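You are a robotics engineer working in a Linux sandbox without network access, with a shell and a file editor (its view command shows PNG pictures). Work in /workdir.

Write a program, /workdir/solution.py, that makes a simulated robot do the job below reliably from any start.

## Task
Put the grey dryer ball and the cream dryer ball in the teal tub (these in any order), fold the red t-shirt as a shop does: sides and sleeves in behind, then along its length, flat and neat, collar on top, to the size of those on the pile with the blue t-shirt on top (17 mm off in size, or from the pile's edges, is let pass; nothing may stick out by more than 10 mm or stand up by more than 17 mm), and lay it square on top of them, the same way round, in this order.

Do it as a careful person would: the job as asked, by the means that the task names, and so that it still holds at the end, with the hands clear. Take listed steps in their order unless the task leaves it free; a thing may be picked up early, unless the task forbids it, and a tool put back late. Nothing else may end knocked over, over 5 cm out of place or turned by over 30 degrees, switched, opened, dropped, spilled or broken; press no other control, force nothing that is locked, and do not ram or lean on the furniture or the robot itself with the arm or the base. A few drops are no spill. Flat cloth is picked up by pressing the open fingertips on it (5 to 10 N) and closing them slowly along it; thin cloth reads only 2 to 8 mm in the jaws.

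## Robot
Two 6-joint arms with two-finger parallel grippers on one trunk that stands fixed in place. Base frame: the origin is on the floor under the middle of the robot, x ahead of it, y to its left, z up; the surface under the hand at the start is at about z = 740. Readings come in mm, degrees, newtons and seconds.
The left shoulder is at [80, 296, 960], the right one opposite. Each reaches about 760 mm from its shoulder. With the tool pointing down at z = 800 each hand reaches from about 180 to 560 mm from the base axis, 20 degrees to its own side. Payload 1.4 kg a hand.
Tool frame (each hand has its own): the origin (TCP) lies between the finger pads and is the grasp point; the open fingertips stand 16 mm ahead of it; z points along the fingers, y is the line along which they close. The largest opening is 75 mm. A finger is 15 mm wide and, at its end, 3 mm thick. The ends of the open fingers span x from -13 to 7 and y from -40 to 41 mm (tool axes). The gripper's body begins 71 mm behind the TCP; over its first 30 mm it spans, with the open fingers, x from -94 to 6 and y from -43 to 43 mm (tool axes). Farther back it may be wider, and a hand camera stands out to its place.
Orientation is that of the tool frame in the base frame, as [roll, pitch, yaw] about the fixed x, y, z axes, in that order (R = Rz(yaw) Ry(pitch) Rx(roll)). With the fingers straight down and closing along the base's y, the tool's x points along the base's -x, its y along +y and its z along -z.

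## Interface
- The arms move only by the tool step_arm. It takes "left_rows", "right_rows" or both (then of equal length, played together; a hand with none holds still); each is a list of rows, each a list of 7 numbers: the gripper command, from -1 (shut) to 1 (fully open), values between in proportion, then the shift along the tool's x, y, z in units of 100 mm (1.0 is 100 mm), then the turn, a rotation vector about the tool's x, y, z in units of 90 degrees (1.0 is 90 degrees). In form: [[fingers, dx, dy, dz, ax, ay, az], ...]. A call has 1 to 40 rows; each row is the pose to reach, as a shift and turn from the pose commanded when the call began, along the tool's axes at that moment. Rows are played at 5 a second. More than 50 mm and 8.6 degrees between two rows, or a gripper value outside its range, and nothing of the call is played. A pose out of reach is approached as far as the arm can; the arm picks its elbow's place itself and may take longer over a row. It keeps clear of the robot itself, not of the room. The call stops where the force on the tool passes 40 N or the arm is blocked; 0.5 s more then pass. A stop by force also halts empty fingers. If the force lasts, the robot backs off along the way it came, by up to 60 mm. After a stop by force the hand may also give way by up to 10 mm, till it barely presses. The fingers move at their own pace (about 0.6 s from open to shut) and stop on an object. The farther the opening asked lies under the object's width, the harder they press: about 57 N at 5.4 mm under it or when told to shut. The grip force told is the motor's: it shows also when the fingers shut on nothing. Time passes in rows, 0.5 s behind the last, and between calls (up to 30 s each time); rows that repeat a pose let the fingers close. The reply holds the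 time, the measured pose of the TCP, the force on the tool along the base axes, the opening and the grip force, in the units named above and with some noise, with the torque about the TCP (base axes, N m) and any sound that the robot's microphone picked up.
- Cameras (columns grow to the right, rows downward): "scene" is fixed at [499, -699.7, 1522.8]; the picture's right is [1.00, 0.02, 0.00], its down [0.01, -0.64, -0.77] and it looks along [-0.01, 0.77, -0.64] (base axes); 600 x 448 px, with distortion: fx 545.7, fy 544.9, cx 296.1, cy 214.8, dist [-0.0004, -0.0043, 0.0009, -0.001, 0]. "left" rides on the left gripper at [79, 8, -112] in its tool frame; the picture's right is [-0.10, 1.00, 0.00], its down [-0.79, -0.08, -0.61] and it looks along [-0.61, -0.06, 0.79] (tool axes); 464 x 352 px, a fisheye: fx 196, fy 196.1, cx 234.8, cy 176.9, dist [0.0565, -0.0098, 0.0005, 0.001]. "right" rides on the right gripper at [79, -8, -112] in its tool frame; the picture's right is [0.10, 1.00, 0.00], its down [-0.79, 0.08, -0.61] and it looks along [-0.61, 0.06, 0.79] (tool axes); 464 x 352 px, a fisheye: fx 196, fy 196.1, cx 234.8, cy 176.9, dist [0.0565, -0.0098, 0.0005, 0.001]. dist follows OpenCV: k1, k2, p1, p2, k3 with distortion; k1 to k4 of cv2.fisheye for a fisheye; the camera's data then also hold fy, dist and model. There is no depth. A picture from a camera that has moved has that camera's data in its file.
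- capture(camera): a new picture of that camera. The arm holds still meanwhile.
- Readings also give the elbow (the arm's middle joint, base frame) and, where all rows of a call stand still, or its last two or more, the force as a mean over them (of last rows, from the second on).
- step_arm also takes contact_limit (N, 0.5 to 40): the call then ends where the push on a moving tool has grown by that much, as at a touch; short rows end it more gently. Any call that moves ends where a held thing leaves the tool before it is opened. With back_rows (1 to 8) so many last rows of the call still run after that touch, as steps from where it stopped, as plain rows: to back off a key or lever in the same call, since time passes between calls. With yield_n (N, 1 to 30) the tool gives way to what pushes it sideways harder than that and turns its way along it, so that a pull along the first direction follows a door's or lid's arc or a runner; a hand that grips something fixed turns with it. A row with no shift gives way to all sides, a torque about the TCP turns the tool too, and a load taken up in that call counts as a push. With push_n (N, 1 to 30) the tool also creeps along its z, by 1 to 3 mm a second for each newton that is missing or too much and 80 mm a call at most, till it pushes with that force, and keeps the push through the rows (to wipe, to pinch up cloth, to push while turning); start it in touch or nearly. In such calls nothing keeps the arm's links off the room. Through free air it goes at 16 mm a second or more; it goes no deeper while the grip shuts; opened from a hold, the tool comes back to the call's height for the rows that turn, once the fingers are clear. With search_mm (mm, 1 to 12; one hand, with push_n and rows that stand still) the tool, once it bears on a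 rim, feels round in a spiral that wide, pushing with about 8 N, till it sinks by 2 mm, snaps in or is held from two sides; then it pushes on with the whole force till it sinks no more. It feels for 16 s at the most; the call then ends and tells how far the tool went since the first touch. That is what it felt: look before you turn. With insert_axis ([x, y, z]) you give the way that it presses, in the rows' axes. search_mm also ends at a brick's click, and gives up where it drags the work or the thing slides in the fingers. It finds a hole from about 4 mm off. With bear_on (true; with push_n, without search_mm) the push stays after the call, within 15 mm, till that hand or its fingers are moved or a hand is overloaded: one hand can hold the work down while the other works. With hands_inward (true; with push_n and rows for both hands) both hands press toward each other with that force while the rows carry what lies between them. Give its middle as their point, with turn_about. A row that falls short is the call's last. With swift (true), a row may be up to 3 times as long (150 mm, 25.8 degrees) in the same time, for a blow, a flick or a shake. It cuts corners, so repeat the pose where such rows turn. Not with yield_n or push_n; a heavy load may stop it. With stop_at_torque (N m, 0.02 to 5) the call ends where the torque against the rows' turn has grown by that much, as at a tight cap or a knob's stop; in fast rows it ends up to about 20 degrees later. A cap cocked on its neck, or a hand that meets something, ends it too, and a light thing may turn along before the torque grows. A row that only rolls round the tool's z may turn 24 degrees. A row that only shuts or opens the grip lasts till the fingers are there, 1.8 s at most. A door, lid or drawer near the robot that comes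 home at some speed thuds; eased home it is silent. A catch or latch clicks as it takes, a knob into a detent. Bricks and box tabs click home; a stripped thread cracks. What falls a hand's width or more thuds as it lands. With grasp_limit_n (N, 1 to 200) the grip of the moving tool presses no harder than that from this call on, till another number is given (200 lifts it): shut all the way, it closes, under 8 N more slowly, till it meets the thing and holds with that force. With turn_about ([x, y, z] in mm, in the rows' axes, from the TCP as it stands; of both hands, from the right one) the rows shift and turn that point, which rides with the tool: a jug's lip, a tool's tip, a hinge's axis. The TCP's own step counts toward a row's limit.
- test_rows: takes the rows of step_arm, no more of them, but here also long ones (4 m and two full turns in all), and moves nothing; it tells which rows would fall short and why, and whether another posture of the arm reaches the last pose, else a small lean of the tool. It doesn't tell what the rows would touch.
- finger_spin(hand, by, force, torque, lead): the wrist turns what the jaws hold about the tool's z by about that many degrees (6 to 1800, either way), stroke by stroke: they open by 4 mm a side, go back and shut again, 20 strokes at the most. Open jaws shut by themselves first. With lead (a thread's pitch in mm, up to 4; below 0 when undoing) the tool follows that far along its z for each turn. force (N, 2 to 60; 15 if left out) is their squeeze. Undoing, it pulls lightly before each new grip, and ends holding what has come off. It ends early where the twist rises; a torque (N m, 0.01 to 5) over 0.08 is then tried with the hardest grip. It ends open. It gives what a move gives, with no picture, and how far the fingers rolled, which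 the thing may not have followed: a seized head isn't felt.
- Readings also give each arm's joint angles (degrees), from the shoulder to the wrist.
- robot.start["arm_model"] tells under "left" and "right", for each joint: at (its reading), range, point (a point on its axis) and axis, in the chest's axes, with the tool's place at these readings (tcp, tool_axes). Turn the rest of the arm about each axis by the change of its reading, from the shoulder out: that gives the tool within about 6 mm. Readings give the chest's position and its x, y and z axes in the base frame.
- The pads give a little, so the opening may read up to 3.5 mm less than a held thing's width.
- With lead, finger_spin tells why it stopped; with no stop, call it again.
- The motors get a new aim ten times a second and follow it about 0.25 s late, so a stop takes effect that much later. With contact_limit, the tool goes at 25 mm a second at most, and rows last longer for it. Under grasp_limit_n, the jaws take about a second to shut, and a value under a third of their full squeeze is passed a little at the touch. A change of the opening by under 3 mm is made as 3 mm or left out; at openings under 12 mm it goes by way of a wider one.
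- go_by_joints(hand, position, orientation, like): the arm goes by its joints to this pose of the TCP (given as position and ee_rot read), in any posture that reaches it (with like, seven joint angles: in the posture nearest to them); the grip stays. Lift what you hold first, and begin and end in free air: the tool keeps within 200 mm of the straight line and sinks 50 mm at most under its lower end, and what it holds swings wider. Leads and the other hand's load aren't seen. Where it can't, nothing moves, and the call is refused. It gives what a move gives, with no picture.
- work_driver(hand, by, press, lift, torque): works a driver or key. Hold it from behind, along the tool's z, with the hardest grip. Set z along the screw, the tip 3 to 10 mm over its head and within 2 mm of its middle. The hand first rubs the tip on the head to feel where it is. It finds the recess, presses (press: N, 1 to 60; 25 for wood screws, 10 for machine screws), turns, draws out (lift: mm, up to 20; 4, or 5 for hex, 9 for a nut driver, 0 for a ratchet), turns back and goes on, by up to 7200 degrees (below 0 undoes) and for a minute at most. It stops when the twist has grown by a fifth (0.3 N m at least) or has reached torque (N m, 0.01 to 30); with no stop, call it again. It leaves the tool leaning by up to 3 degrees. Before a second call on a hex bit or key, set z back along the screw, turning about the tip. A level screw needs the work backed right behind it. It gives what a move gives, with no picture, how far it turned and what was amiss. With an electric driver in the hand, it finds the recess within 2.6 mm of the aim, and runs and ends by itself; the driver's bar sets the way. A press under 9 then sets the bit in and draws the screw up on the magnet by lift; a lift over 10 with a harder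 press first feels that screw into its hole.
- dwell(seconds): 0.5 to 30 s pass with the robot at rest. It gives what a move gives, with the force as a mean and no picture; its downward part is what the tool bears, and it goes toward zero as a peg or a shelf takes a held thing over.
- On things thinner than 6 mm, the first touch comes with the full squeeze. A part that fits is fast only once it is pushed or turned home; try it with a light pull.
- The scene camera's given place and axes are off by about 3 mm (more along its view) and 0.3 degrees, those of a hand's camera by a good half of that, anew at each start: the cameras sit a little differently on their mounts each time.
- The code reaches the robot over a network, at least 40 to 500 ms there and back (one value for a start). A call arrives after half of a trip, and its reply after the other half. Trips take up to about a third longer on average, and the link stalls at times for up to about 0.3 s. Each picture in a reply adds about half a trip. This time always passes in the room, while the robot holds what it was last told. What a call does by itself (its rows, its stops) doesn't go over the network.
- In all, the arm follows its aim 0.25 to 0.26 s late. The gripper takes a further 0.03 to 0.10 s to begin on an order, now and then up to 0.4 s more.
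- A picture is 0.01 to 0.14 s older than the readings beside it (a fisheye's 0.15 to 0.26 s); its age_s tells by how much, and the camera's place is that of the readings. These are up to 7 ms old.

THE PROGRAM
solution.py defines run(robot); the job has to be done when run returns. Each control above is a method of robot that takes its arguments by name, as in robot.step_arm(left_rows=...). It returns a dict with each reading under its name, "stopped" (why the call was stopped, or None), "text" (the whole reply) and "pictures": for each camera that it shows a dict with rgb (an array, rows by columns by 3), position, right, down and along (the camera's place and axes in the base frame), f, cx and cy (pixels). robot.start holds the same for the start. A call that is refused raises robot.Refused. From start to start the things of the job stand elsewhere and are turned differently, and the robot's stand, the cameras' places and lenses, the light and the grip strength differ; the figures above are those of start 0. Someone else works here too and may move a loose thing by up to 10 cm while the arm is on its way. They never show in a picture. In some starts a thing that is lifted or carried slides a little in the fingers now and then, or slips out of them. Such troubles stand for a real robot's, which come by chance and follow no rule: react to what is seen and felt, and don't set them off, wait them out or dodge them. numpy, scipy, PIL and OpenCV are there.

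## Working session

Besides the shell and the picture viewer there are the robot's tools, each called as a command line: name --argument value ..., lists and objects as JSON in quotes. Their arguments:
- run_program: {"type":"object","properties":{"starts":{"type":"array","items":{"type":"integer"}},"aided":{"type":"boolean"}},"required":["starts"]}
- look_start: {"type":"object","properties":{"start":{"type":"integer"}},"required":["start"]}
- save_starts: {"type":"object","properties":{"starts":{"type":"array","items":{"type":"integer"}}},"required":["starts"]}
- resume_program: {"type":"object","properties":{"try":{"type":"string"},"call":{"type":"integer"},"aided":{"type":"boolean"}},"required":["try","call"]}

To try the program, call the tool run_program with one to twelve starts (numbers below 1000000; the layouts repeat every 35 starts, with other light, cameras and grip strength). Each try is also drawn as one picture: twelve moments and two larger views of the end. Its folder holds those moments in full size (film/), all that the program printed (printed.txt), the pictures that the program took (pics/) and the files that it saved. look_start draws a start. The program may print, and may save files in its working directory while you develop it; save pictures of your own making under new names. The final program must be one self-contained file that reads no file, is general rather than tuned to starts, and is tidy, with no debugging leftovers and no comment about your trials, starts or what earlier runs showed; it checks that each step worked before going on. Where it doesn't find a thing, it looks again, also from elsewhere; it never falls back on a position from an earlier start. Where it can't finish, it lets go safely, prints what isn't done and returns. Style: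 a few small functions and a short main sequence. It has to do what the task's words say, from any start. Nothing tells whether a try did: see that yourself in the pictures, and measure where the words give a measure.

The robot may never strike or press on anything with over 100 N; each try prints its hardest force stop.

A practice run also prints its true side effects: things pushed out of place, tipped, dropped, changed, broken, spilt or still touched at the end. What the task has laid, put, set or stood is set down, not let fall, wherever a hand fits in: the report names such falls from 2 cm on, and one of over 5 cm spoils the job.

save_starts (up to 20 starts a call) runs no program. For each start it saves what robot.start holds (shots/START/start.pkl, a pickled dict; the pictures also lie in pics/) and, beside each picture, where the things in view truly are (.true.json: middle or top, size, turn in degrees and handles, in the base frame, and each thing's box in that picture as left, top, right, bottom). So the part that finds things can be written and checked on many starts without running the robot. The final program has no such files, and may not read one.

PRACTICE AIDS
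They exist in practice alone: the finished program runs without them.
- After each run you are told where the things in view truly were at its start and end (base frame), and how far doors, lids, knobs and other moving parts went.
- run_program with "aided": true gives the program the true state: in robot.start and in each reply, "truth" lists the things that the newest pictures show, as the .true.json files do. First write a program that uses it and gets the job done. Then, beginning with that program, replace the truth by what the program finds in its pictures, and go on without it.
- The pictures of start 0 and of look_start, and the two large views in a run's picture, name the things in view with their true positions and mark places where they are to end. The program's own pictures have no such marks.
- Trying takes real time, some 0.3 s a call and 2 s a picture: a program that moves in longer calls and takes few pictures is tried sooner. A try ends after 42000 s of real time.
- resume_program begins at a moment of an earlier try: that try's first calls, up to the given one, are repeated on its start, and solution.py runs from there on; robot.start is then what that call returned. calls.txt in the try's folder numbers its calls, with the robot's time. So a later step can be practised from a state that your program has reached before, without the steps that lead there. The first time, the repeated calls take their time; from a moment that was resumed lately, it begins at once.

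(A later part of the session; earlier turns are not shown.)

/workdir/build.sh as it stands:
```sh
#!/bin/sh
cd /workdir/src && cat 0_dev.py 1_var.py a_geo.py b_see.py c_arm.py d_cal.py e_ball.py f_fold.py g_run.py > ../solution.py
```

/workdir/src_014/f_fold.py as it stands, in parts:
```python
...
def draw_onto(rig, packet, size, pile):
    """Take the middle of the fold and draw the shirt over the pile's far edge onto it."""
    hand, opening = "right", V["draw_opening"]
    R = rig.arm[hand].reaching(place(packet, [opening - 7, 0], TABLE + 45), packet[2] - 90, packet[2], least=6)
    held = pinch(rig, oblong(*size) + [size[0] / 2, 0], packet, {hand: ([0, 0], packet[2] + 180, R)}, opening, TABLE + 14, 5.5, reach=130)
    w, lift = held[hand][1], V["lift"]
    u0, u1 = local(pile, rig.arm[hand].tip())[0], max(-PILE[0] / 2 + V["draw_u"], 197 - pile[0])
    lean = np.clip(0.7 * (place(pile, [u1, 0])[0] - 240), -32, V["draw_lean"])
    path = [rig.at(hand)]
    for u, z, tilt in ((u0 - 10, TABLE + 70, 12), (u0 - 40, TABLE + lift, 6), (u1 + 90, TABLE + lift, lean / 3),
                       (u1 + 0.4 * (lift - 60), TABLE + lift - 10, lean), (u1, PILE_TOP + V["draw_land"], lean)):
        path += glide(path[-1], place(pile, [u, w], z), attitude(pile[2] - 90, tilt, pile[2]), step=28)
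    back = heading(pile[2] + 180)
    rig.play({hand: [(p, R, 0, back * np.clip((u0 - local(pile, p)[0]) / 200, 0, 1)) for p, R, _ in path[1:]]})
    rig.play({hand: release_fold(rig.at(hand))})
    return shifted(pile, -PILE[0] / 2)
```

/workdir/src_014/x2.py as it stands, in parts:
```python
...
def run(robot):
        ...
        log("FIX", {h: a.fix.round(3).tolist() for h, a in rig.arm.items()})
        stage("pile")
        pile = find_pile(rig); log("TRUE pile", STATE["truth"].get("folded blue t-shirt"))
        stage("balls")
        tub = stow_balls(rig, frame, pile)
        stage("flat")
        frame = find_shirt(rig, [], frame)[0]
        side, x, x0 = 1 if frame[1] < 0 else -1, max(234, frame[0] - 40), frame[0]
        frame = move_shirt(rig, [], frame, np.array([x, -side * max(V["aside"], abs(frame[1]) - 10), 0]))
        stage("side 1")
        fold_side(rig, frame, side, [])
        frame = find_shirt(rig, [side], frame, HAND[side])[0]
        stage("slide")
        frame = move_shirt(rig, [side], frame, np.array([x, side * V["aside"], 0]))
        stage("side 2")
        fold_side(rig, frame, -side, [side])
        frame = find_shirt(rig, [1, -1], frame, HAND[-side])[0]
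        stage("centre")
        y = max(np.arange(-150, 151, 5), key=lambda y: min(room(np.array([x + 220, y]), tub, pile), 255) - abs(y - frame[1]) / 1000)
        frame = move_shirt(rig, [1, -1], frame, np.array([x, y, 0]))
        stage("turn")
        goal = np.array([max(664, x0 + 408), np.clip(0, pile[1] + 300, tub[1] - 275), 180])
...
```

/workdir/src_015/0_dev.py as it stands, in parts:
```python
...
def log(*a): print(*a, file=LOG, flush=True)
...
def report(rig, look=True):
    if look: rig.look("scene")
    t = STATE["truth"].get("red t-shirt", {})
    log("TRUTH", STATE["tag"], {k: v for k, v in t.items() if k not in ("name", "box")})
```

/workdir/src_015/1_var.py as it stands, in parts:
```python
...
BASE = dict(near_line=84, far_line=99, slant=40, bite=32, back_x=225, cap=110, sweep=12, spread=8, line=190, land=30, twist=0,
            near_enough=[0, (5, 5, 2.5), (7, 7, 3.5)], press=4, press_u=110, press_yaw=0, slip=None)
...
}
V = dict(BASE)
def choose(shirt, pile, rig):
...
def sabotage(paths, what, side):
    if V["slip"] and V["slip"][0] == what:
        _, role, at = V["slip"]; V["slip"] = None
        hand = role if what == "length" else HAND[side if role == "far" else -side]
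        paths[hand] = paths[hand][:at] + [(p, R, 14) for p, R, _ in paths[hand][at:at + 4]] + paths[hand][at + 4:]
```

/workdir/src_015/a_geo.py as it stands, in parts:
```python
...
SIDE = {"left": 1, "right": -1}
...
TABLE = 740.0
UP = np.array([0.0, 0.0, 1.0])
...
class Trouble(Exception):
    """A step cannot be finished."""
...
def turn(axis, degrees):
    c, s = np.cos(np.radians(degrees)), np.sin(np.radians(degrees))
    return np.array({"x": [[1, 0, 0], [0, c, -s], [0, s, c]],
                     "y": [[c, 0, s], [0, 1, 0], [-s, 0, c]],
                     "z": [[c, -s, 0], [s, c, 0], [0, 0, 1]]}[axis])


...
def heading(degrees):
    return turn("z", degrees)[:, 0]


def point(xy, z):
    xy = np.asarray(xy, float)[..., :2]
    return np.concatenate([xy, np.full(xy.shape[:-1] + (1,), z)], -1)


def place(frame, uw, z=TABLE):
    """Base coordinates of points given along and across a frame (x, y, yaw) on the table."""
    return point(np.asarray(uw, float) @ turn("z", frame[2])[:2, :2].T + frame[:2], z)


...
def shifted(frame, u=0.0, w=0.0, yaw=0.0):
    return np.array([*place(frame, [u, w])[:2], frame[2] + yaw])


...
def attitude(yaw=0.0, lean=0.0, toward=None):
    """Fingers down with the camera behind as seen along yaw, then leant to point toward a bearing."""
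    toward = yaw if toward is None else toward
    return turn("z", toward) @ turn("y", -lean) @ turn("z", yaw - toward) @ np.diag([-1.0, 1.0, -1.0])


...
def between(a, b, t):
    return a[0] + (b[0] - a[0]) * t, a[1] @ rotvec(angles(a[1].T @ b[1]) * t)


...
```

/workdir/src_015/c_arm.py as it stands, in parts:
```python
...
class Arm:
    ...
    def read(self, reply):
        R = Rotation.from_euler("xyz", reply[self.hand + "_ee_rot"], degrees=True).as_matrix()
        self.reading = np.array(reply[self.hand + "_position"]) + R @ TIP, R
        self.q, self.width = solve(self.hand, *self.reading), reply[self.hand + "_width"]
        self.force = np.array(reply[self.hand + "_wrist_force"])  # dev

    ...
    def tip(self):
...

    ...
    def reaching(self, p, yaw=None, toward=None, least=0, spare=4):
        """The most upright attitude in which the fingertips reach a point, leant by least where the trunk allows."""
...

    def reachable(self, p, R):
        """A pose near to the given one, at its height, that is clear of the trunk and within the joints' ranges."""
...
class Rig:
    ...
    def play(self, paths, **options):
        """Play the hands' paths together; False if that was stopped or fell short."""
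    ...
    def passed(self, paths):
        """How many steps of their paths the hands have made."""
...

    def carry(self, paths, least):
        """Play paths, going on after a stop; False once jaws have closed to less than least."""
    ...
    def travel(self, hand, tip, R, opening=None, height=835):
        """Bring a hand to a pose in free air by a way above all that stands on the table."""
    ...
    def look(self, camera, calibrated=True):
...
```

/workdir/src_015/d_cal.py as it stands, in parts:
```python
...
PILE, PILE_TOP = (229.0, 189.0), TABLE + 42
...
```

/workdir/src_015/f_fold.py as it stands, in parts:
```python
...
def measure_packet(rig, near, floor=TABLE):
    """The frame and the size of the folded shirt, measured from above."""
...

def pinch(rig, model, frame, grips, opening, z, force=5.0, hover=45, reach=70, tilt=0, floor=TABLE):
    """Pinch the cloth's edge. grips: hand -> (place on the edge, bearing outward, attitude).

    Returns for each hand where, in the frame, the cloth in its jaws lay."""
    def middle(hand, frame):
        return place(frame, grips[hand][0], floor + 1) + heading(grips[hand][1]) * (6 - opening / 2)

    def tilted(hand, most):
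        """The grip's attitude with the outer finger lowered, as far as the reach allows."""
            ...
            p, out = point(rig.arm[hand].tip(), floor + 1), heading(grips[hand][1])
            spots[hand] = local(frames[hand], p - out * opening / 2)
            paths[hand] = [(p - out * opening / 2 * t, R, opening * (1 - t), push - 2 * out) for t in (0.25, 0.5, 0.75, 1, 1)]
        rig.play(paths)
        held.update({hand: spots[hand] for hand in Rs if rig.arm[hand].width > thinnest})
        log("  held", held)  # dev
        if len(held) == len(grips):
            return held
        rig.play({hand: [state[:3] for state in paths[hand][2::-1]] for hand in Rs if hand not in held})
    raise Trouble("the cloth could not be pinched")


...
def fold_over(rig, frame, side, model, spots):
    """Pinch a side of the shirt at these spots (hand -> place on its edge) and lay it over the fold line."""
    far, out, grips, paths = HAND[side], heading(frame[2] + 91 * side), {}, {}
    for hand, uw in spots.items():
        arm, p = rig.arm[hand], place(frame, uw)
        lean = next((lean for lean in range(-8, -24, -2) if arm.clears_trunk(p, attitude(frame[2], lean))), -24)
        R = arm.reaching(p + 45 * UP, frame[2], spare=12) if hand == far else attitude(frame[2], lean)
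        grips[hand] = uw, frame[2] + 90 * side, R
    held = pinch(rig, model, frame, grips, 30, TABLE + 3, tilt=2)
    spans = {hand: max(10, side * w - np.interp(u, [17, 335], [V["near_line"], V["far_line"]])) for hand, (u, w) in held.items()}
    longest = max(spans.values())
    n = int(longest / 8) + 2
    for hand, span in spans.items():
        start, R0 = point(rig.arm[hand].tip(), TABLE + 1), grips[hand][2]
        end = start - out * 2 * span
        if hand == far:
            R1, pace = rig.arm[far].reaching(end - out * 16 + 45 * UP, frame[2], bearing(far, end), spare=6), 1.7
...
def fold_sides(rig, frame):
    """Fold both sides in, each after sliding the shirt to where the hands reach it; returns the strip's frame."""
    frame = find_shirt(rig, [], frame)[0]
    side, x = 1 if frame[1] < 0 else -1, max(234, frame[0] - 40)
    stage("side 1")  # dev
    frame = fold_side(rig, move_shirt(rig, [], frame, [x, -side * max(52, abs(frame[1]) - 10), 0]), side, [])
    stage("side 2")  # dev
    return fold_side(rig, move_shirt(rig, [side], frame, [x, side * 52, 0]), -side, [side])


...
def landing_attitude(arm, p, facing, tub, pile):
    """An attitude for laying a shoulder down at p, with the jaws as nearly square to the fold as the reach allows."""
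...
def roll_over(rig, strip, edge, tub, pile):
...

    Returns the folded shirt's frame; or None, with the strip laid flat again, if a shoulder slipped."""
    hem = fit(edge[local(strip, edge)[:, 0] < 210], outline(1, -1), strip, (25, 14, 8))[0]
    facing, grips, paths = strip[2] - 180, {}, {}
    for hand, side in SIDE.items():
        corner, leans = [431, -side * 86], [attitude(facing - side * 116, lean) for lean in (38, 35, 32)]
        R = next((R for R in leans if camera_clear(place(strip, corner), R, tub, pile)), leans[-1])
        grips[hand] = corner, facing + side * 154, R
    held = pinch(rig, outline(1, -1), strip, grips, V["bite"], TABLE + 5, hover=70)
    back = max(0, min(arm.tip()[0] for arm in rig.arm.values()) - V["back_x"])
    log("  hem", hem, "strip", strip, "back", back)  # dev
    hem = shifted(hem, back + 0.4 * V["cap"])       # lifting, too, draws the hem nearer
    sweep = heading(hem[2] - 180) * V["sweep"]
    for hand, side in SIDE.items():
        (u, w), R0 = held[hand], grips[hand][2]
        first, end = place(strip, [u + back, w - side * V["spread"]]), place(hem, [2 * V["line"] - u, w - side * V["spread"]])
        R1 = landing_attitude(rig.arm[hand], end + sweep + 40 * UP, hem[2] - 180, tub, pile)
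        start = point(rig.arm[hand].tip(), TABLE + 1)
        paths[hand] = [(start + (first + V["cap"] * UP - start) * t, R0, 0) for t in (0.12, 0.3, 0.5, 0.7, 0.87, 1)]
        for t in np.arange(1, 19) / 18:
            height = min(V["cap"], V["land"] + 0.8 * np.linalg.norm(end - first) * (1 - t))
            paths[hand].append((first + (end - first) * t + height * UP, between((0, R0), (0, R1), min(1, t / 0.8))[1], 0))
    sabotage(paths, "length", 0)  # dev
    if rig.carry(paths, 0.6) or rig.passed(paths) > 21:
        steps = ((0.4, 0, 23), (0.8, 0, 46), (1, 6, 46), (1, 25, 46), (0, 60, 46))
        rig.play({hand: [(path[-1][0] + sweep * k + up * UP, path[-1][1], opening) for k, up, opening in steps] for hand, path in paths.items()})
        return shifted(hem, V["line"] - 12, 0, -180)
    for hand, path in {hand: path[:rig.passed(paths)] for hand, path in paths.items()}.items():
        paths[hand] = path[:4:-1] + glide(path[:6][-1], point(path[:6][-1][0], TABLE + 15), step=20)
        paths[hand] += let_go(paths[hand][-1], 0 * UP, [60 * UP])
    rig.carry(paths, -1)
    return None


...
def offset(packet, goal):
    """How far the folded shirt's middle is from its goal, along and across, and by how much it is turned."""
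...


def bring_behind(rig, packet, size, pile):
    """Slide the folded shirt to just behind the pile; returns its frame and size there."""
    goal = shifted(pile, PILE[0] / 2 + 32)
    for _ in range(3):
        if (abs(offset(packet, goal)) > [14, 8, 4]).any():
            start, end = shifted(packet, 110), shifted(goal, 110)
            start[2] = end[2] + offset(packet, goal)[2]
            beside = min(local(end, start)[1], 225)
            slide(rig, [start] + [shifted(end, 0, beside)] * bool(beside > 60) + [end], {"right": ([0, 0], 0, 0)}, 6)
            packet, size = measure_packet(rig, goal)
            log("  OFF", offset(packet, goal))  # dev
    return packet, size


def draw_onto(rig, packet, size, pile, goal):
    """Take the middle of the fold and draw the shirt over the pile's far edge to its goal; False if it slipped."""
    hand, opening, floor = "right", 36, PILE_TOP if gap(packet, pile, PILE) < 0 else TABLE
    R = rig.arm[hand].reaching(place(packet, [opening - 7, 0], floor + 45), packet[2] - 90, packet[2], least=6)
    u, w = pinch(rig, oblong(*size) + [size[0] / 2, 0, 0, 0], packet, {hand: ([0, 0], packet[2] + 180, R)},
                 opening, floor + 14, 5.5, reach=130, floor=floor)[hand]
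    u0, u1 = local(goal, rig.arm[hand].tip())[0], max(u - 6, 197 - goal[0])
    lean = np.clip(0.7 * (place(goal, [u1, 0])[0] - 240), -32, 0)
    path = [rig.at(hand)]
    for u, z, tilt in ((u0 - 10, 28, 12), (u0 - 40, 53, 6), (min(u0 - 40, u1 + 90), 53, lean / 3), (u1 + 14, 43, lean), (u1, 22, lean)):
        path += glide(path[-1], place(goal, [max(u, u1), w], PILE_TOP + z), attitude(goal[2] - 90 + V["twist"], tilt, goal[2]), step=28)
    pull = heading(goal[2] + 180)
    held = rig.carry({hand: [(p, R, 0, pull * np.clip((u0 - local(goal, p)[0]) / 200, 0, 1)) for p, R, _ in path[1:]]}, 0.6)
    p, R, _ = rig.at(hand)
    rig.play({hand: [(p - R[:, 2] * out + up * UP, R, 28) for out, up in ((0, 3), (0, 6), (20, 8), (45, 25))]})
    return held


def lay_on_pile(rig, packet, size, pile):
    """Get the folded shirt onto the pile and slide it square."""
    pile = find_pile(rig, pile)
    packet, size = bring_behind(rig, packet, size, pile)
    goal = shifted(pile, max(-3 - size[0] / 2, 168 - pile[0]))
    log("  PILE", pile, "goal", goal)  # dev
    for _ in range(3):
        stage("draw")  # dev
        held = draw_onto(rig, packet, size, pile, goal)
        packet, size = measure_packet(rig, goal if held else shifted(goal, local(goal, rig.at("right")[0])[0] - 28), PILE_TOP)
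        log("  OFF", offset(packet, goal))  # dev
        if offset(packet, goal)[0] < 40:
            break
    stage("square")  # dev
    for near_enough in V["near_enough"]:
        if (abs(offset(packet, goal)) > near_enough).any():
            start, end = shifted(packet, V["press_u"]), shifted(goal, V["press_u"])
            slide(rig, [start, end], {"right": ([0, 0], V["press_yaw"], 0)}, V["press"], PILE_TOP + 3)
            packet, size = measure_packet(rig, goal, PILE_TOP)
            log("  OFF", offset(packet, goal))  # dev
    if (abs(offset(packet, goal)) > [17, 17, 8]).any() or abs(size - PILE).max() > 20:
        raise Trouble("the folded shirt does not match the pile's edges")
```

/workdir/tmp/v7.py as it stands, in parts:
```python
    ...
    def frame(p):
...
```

```bash
cd /workdir && python - <<'EOF'
import re
p='src/f_fold.py'; s=open(p).read()

# pinch: retry without dragging, the holding hand lifted
old=s[s.index("        rig.play({hand: [state[:3] for state in paths[hand][2::-1]]"):s.index('    raise Trouble("the cloth could not be pinched")')]
new='''        rig.play({hand: [(point(rig.arm[hand].tip(), floor + h), R, 0 if hand in held else min(opening, k))
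                         for h, k in ((4, 0), (9, 12), (12, 12), (20, 75))] for hand, R in Rs.items()})
'''
s=s.replace(old,new)
s=s.replace("reach=70, tilt=0, floor=TABLE","reach=70, tilt=4, floor=TABLE")
s=s.replace("grips, 30, TABLE + 3, tilt=2)","grips, 30, TABLE + 3)")
s=s.replace("max(52, abs(frame[1]) - 10)","max(V[\"aside\"], abs(frame[1]) - 10)").replace("[x, side * 52, 0]","[x, side * V[\"aside\"], 0]")
s=s.replace('V["bite"], TABLE + 5, hover=70)','V["bite"], TABLE + 5, hover=70, tilt=V["tilt"])')

old=s[s.index('    hem = shifted(hem, back + 0.4'):s.index('        steps = ((0.4, 0, 23)')]
new='''    hem = shifted(hem, back)
    sweep = heading(hem[2] - 180) * V["sweep"]
    for hand, side in SIDE.items():
        (u, w), R0 = held[hand], grips[hand][2]
        first, end = place(strip, [u + back, w - side * V["spread"]]), place(hem, [V["sum"] - u, w - side * V["spread"]])
        R1 = landing_attitude(rig.arm[hand], end + sweep + 40 * UP, hem[2] - 180, tub, pile)
        start, way = point(rig.arm[hand].tip(), TABLE + 1), np.linalg.norm(end - first)
        paths[hand] = [(start + (first + 110 * UP - start) * t, R0, 0) for t in (0.12, 0.3, 0.5, 0.7, 0.87, 1)]
        for t in np.arange(1, 19) / 18:
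            height = min(V["cap"], max(110, 35 + 0.9 * way * t), V["land"] + V["fall"] * way * (1 - t))
            paths[hand].append((first + (end - first) * t + height * UP, between((0, R0), (0, R1), min(1, t / 0.8))[1], 0))
    sabotage(paths, "length", 0)  # dev
    if V["watch"]:  # dev
        report(rig)  # dev
        for a, b in ((0, 6), (6, 13), (13, 19), (19, 23)):  # dev
            rig.carry({hand: path[a:b] for hand, path in paths.items()}, 0.6); report(rig)  # dev
        paths = {hand: path[23:] for hand, path in paths.items()}  # dev
    if rig.carry(paths, 0.6) or rig.passed(paths) > 21 or V["watch"]:
'''
s=s.replace(old,new)
s=s.replace('return shifted(hem, V["line"] - 12, 0, -180)','return shifted(hem, 195, 0, -180)')

s=s.replace("if (abs(offset(packet, goal)) > [14, 8, 4]).any():","if (abs(offset(packet, goal) - [10, 0, 0]) > [24, 12, 5]).any():")
s=s.replace("{hand: ([0, 0], packet[2] + 180, R)},\n                 opening, floor + 14, 5.5, reach=130, floor=floor)","{hand: ([0, V[\"hitch\"]], packet[2] + 180, R)},\n                 opening, floor + 14, 5.5, reach=130, tilt=0, floor=floor)")
s=s.replace(' - 90 + V["twist"], tilt',' - 90, tilt')

old=s[s.index('def lay_on_pile'):s.index('    """Get the folded shirt onto the pile')]
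new='''def nudge(rig, packet, goal):
    """Press the open fingertips on the end of the shirt that lies worse and move it, going by the arm's readings."""
    arm, push = rig.arm["right"], -V["press"] * UP
    p, q = max(([place(frame, [u, 0], PILE_TOP + 8) for frame in (packet, goal)] for u in V["spots"]), key=lambda e: np.linalg.norm(e[1] - e[0]))
    R = arm.reaching(p + 60 * UP, packet[2] + V["press_yaw"])
    rig.travel("right", p + 70 * UP, R, 75)
    rig.play({"right": [(p + h * UP, R, 75) for h in (42, 18)] + [(p, R, 75, push * k) for k in (0.5, 1, 1)]})
    target, R = arm.tip() + q - p, turn("z", -V["gain"] * offset(packet, goal)[2]) @ R
    log("  nudge", p, q - p)  # dev
    for _ in range(4):
        p = p + point(target - arm.tip(), 0)
        rig.play({"right": [(p, R, 75, push)] * 2})
        if np.linalg.norm((target - arm.tip())[:2]) < 1.5:
            break
    p = point(arm.tip(), p[2])
    rig.play({"right": [(p, R, 75, push), (p, R, 75, push / 2)] + [(p + h * UP, R, 75) for h in (12, 35, 70)]})


def pat(rig, packet, spots):  # dev
    for uw in spots:  # dev
        p = place(packet, uw, PILE_TOP + 8); R = rig.arm["right"].reaching(p + 60 * UP, packet[2])  # dev
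        rig.travel("right", p + 70 * UP, R, 75)  # dev
        rig.play({"right": [(p + h * UP, R, 75) for h in (42, 18)] + [(p, R, 75, -8 * UP * k) for k in (0.5, 1, 1, 0.5)] + [(p + h * UP, R, 75) for h in (12, 35, 70)]})  # dev
        log("  pat", uw); report(rig)  # dev


'''+old
s=s.replace(old,new,1)
old=s[s.index('    for near_enough in V["near_enough"]:'):s.index('    if (abs(offset(packet, goal)) > [17, 17, 8])')]
new='''    for aim in (shifted(shifted(goal, 40, 0, V["off"]), -40), goal):
        nudge(rig, packet, aim)
        packet, size = measure_packet(rig, goal, PILE_TOP)
        log("  OFF", offset(packet, goal), "aim", offset(aim, goal))  # dev
    if V["pat"]: pat(rig, packet, V["pat"]); packet, size = measure_packet(rig, goal, PILE_TOP)  # dev
    rig.travel("right", *rig.arm["right"].reachable(place(pile, [70, 240], 790), attitude(-45, 45)), 75); rig.look("right")  # dev
'''
s=s.replace(old,new)
open(p,'w').write(s)

p='src/g_run.py'; s=open(p).read()
s=re.sub(r'        rig.travel\("right", \*rig.arm\["right"\].reachable.*\n','',s)
open(p,'w').write(s)

p='src/1_var.py'; s=open(p).read()
old=s[s.index('BASE = '):s.index('V = dict(BASE)')]
new='''BASE = dict(near_line=84, far_line=99, slant=40, bite=32, back_x=225, cap=110, sweep=12, spread=8, sum=390, land=30, fall=0.8, aside=62, tilt=4,
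            watch=False, hitch=3.5, press=4, spots=(60, 150), press_yaw=0, gain=1, off=5, pat=None, slip=None)
PAT = [(35, -25), (35, 25), (110, 0)]
VARIANTS = {
    0: dict(watch=True, press=3), 1: dict(press=6, off=-5, pat=PAT), 6: dict(gain=2.5, press_yaw=-90, spots=(60, 130)),
    7: dict(cap=135, sum=400, watch=True, gain=2.5, off=-5), 10: dict(cap=135, sum=400, fall=1.2, press=6, gain=2.5, pat=PAT), 11: dict(cap=135, sum=400, fall=1.0, land=38, press=3, off=-5, gain=2.5),
    14: dict(cap=160, sum=405, fall=1.0, watch=True, press=6, press_yaw=-90, spots=(60, 130)), 17: dict(cap=160, sum=405, fall=1.3, off=-5, pat=PAT), 18: dict(cap=160, sum=405, fall=1.0, land=38, spots=(110,), gain=2.5),
    19: dict(cap=190, sum=405, fall=1.0, watch=True, spots=(110,), gain=4, off=-5, press=6), 20: dict(cap=190, sum=405, fall=1.3, press=8), 29: dict(cap=190, sum=405, fall=0.9, land=38, off=-5, press=2),
}
'''
s=s.replace(old,new)
open(p,'w').write(s)
EOF
./build.sh && SOFT=1 SEED=3 python dev/fake2.py 0 1 6 7 10 11 14 17 18 19 20 29 2>&1 | cut -c1-420
```

```text
0 time 397
    {('balls', 'l', 'tip teal'): -27, ('side 2', 'fore', 'fore'): 132, ('side 2', 'cam', 'hand'): 131, ('side 2', 'cam', 'finger'): 131, ('turn', 'r', 'camfloor'): -7, ('draw', 'r', 'tip fold'): 21, ('square', 'r', 'tip fold'): 0}
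    length  slant left 40 42.0
    length  slant right 40 40.0
1 time 418
    {('balls', 'l', 'tip teal'): -16, ('side 1', 'fore', 'fore'): 117, ('side 1', 'hand', 'cam'): 106, ('side 1', 'finger', 'cam'): 120, ('side 2', 'finger', 'cam'): 122, ('side 2', 'fore', 'fore'): 124, ('side 2', 'cam', 'hand'): 123, ('turn', 'wrist', 'fore'): 124, ('length', 'bodies'): 40, ('length', 'r', 'plate'): 6, ('length', 'r', 'camfloor'): 0, ('length', 'finger', 'finger'): 125, ('draw', 'r', 'tip fold'): -
    length  slant left 40 38.0
    length  slant right 40 36.0
6 time 392
    {('balls', 'l', 'tip teal'): -21, ('side 1', 'wrist', 'fore'): 134, ('side 1', 'fore', 'fore'): 118, ('side 1', 'hand', 'cam'): 132, ('side 2', 'fore', 'fore'): 126, ('side 2', 'cam', 'hand'): 117, ('length', 'bodies'): 53, ('draw', 'r', 'tip fold'): -70, ('square', 'r', 'tip fold'): -9}
    length  slant left 40 38.0
    length  slant right 40 40.0
7 time 404
    {('balls', 'l', 'tip teal'): -26, ('side 1', 'fore', 'fore'): 130, ('side 1', 'hand', 'cam'): 132, ('side 2', 'fore', 'fore'): 133, ('square', 'r', 'tip fold'): 5}
    length  slant left 40 36.0
    length  slant right 40 40.0
10 time 432
    {('balls', 'l', 'tip teal'): -27, ('side 1', 'fore', 'fore'): 127, ('side 1', 'cam', 'hand'): 113, ('side 1', 'cam', 'finger'): 122, ('side 2', 'cam', 'finger'): 125, ('side 2', 'fore', 'fore'): 126, ('length', 'l', 'plate'): 6, ('length', 'bodies'): 56, ('square', 'r', 'tip fold'): 2}
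    length  slant left 40 36.0
    length  slant right 40 38.0
11 time 405
    {('balls', 'l', 'tip teal'): -24, ('side 1', 'fore', 'fore'): 112, ('side 1', 'cam', 'hand'): 130, ('side 2', 'fore', 'fore'): 118, ('side 2', 'hand', 'cam'): 119, ('turn', 'l', 'camfloor'): -18, ('length', 'l', 'camfloor'): -14, ('length', 'bodies'): 53, ('draw', 'r', 'tip fold'): 23, ('square', 'r', 'tip fold'): 4}
    length  slant left 28 42.0
    length  slant right 40 38.0
14 time 394
    {('balls', 'l', 'tip teal'): -24, ('side 1', 'fore', 'fore'): 118, ('side 2', 'fore', 'fore'): 121, ('turn', 'l', 'camfloor'): -46, ('length', 'bodies'): 54, ('behind', 'r', 'camfloor'): -21, ('draw', 'r', 'tip fold'): -77, ('square', 'r', 'tip fold'): -12}
    length  slant left 32 42.0
    length  slant right 40 38.0
17 time 423
    {('balls', 'l', 'tip teal'): -18, ('draw', 'r', 'tip fold'): 20, ('square', 'r', 'tip fold'): -7}
    length  slant left 40 36.0
    length  slant right 40 38.0
18 time 397
    {('balls', 'l', 'tip teal'): -19, ('turn', 'r', 'camfloor'): -10, ('length', 'r', 'camfloor'): -7, ('behind', 'r', 'camfloor'): -6, ('draw', 'r', 'tip fold'): -68, ('square', 'r', 'tip fold'): -6}
    length  slant left 40 36.0
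    length  slant right 40 38.0
19 time 400
    {('balls', 'l', 'tip teal'): -23, ('side 1', 'fore', 'fore'): 120, ('side 1', 'hand', 'cam'): 120, ('side 2', 'fore', 'fore'): 124, ('side 2', 'cam', 'hand'): 130, ('length', 'r', 'plate'): 0, ('length', 'finger', 'finger'): 120, ('length', 'bodies'): 49, ('draw', 'r', 'tip fold'): -44, ('square', 'r', 'tip fold'): 8}
    length  slant left 40 36.0
    length  slant right 40 36.0
20 time 411
    {('balls', 'l', 'tip teal'): -24, ('side 1', 'fore', 'fore'): 121, ('side 2', 'fore', 'fore'): 128, ('side 2', 'hand', 'cam'): 134, ('length', 'bodies'): 57, ('square', 'r', 'tip fold'): -1}
    length  slant left 40 40.0
    length  slant right 40 38.0
29 time 399
    {('balls', 'l', 'tip teal'): -14, ('side 1', 'fore', 'fore'): 119, ('side 1', 'cam', 'hand'): 114, ('side 1', 'cam', 'finger'): 125, ('side 2', 'fore', 'fore'): 121, ('side 2', 'hand', 'cam'): 116, ('length', 'l', 'plate'): 6, ('length', 'finger', 'finger'): 131, ('length', 'bodies'): 38, ('draw', 'r', 'tip fold'): 17, ('square', 'r', 'tip fold'): 1}
    length  slant left 40 38.0
    length  slant right 40 36.0
```

```bash
cd /workdir && for t in 0 2 4; do sed -i "s/tilt=[0-9]*,\$/tilt=$t,/" src/1_var.py; ./build.sh; echo "tilt $t"; for sd in 3 5; do WHERE=length SOFT=1 SEED=$sd python dev/fake2.py 1 10 19 29 2>&1 | grep -E "^ +\('length'.*(plate|bodies)" | cut -c1-220; done; done; grep -c "" /dev/null; grep -h "TEXT" runs/015_*/log.txt | cut -c1-260
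```

```text
tilt 0
       ('length', 'bodies') 40 (318.5, {'left': [280.0, 67.0, 737.0], 'right': [263.0, -65.0, 729.0]})
       ('length', 'bodies') 56 (340.7, {'left': [619.0, 73.0, 830.0], 'right': [646.0, -81.0, 841.0]})
       ('length', 'bodies') 51 (316.7, {'left': [269.0, 94.0, 738.0], 'right': [267.0, -36.0, 746.0]})
       ('length', 'bodies') 38 (326.9, {'left': [626.0, 25.0, 858.0], 'right': [627.0, -116.0, 849.0]})
       ('length', 'bodies') 45 (326.7, {'left': [630.0, 97.0, 829.0], 'right': [626.0, -51.0, 840.0]})
       ('length', 'bodies') 57 (328.1, {'left': [628.0, 30.0, 846.0], 'right': [635.0, -124.0, 847.0]})
tilt 2
       ('length', 'bodies') 39 (319.6, {'left': [269.0, 62.0, 760.0], 'right': [251.0, -61.0, 751.0]})
       ('length', 'bodies') 56 (340.7, {'left': [619.0, 73.0, 830.0], 'right': [646.0, -81.0, 841.0]})
       ('length', 'r', 'plate') 4 (315.2, {'left': [234.0, 111.0, 734.0], 'right': [233.0, -55.0, 740.0]})
       ('length', 'bodies') 49 (317.8, {'left': [254.0, 91.0, 761.0], 'right': [258.0, -29.0, 771.0]})
       ('length', 'bodies') 38 (327.1, {'left': [626.0, 25.0, 858.0], 'right': [627.0, -116.0, 849.0]})
       ('length', 'r', 'plate') 6 (315.0, {'left': [233.0, 120.0, 726.0], 'right': [227.0, -69.0, 731.0]})
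       ('length', 'bodies') 45 (326.7, {'left': [630.0, 97.0, 829.0], 'right': [626.0, -51.0, 840.0]})
       ('length', 'bodies') 57 (328.1, {'left': [628.0, 30.0, 846.0], 'right': [635.0, -124.0, 847.0]})
tilt 4
       ('length', 'bodies') 40 (319.6, {'left': [269.0, 62.0, 760.0], 'right': [251.0, -61.0, 751.0]})
       ('length', 'r', 'plate') 6 (317.0, {'left': [244.0, 85.0, 732.0], 'right': [227.0, -84.0, 723.0]})
       ('length', 'l', 'plate') 6 (331.8, {'left': [216.0, 101.0, 734.0], 'right': [243.0, -93.0, 733.0]})
       ('length', 'bodies') 56 (340.7, {'left': [619.0, 73.0, 830.0], 'right': [646.0, -81.0, 841.0]})
       ('length', 'r', 'plate') 0 (315.2, {'left': [233.0, 111.0, 734.0], 'right': [232.0, -56.0, 741.0]})
       ('length', 'bodies') 49 (317.8, {'left': [254.0, 91.0, 761.0], 'right': [258.0, -29.0, 771.0]})
       ('length', 'l', 'plate') 6 (318.2, {'left': [228.0, 44.0, 735.0], 'right': [229.0, -134.0, 732.0]})
       ('length', 'bodies') 38 (327.1, {'left': [626.0, 25.0, 858.0], 'right': [627.0, -116.0, 849.0]})
       ('length', 'r', 'plate') 2 (315.0, {'left': [232.0, 120.0, 726.0], 'right': [226.0, -70.0, 731.0]})
       ('length', 'bodies') 45 (326.7, {'left': [630.0, 97.0, 829.0], 'right': [626.0, -51.0, 840.0]})
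       ('length', 'bodies') 57 (328.1, {'left': [628.0, 30.0, 846.0], 'right': [635.0, -124.0, 847.0]})
0
  TEXT travel/play ['right hand out of reach, approached as far as the arm can: row 1 (row 1: the arm would meet the other arm; short by 7.0 mm and 1.0 degrees)']
  TEXT travel/play ['right hand out of reach, approached as far as the arm can: row 1 (row 1: the arm would meet the other arm; short by 4.0 mm and 1.0 degrees)']
  TEXT travel/play ['right hand out of reach, approached as far as the arm can: row 1 (row 1: the arm would meet the other arm; short by 5.0 mm and 1.0 degrees)']
  TEXT pinch/play ['right hand out of reach, approached as far as the arm can: row 1 (row 1: the arm would meet the other arm; short by 13.0 mm and 1.0 degrees)']
  TEXT travel/play ['right hand out of reach, approached as far as the arm can: row 1 (row 1: the arm would meet the other arm; short by 12.0 mm and 1.0 degrees)']
  TEXT travel/play ['right hand out of reach, approached as far as the arm can: row 1 (row 1: the arm would meet the other arm; short by 8.0 mm and 1.0 degrees)']
  TEXT travel/play ['right hand out of reach, approached as far as the arm can: row 1 (row 1: the arm would meet the other arm; short by 8.0 mm and 1.0 degrees)']
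  TEXT pinch/play ['right hand out of reach, approached as far as the arm can: row 1 (row 1: the arm would meet the other arm; short by 7.0 mm and 1.0 degrees)']
  TEXT travel/play ['right hand out of reach, approached as far as the arm can: row 1 (row 1: the arm would meet the other arm; short by 17.0 mm and 0.0 degrees)']
  TEXT travel/play ['right hand out of reach, approached as far as the arm can: row 1 (row 1: the arm would meet the other arm; short by 9.0 mm and 1.0 degrees)']
  TEXT travel/play ['right hand out of reach, approached as far as the arm can: row 1 (row 1: the arm would meet the other arm; short by 11.0 mm and 1.0 degrees)']
  TEXT pinch/play ['right hand out of reach, approached as far as the arm can: row 1 (row 1: the arm would meet the other arm; short by 9.0 mm and 1.0 degrees)']
  TEXT go/play ["stopped in row 1 (left hand): the force on the tool changed by as much as was asked; the commanded pose now lies on the row's line, as far along as the tool got"]
  TEXT travel/play ["left hand out of reach, approached as far as the arm can: row 11 (row 11: the arm would meet the robot's body; short by 3.0 mm and 0.0 degrees)"]
  TEXT travel/play ['right hand out of reach, approached as far as the arm can: row 1 (row 1: the arm would meet the other arm; short by 8.0 mm and 1.0 degrees)']
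  TEXT travel/play ['right hand out of reach, approached as far as the arm can: row 1 (row 1: the arm would meet the other arm; short by 7.0 mm and 1.0 degrees)']
  TEXT travel/play ['right hand out of reach, approached as far as the arm can: row 1 (row 1: the arm would meet the other arm; short by 9.0 mm and 1.0 degrees)']
  TEXT pinch/play ['right hand out of reach, approached as far as the arm can: row 1 (row 1: the arm would meet the other arm; short by 17.0 mm and 1.0 degrees)']
  TEXT carry/play ['stopped in row 4 (right hand): the held thing left the tool; the commanded pose is now the measured one']
```

```bash
cd /workdir && sed -i "s/tilt=[0-9]*,\$/tilt=3,/" src/1_var.py && sed -i 's/((4, 0), (9, 12), (12, 12), (20, 75))/((4, 0), (9, 12), (14, 12), (30, 75))/' src/f_fold.py && ./build.sh && SOFT=1 SEED=3 python dev/fake2.py 0 19 2>&1 | cut -c1-300 && rm -rf src_016 && cp -r src src_016
```

```text
0 time 397
    {('balls', 'l', 'tip teal'): -27, ('side 2', 'fore', 'fore'): 132, ('side 2', 'cam', 'hand'): 131, ('side 2', 'cam', 'finger'): 131, ('turn', 'r', 'camfloor'): -7, ('draw', 'r', 'tip fold'): 21, ('square', 'r', 'tip fold'): 0}
    length  slant left 40 42.0
    length  slant right 40 40.0
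19 time 400
    {('balls', 'l', 'tip teal'): -23, ('side 1', 'fore', 'fore'): 120, ('side 1', 'hand', 'cam'): 120, ('side 2', 'fore', 'fore'): 124, ('side 2', 'cam', 'hand'): 130, ('length', 'r', 'plate'): 2, ('length', 'finger', 'finger'): 120, ('length', 'bodies'): 49, ('draw', 'r', 'tip fold'): -44, ('square
    length  slant left 40 36.0
    length  slant right 40 36.0
```

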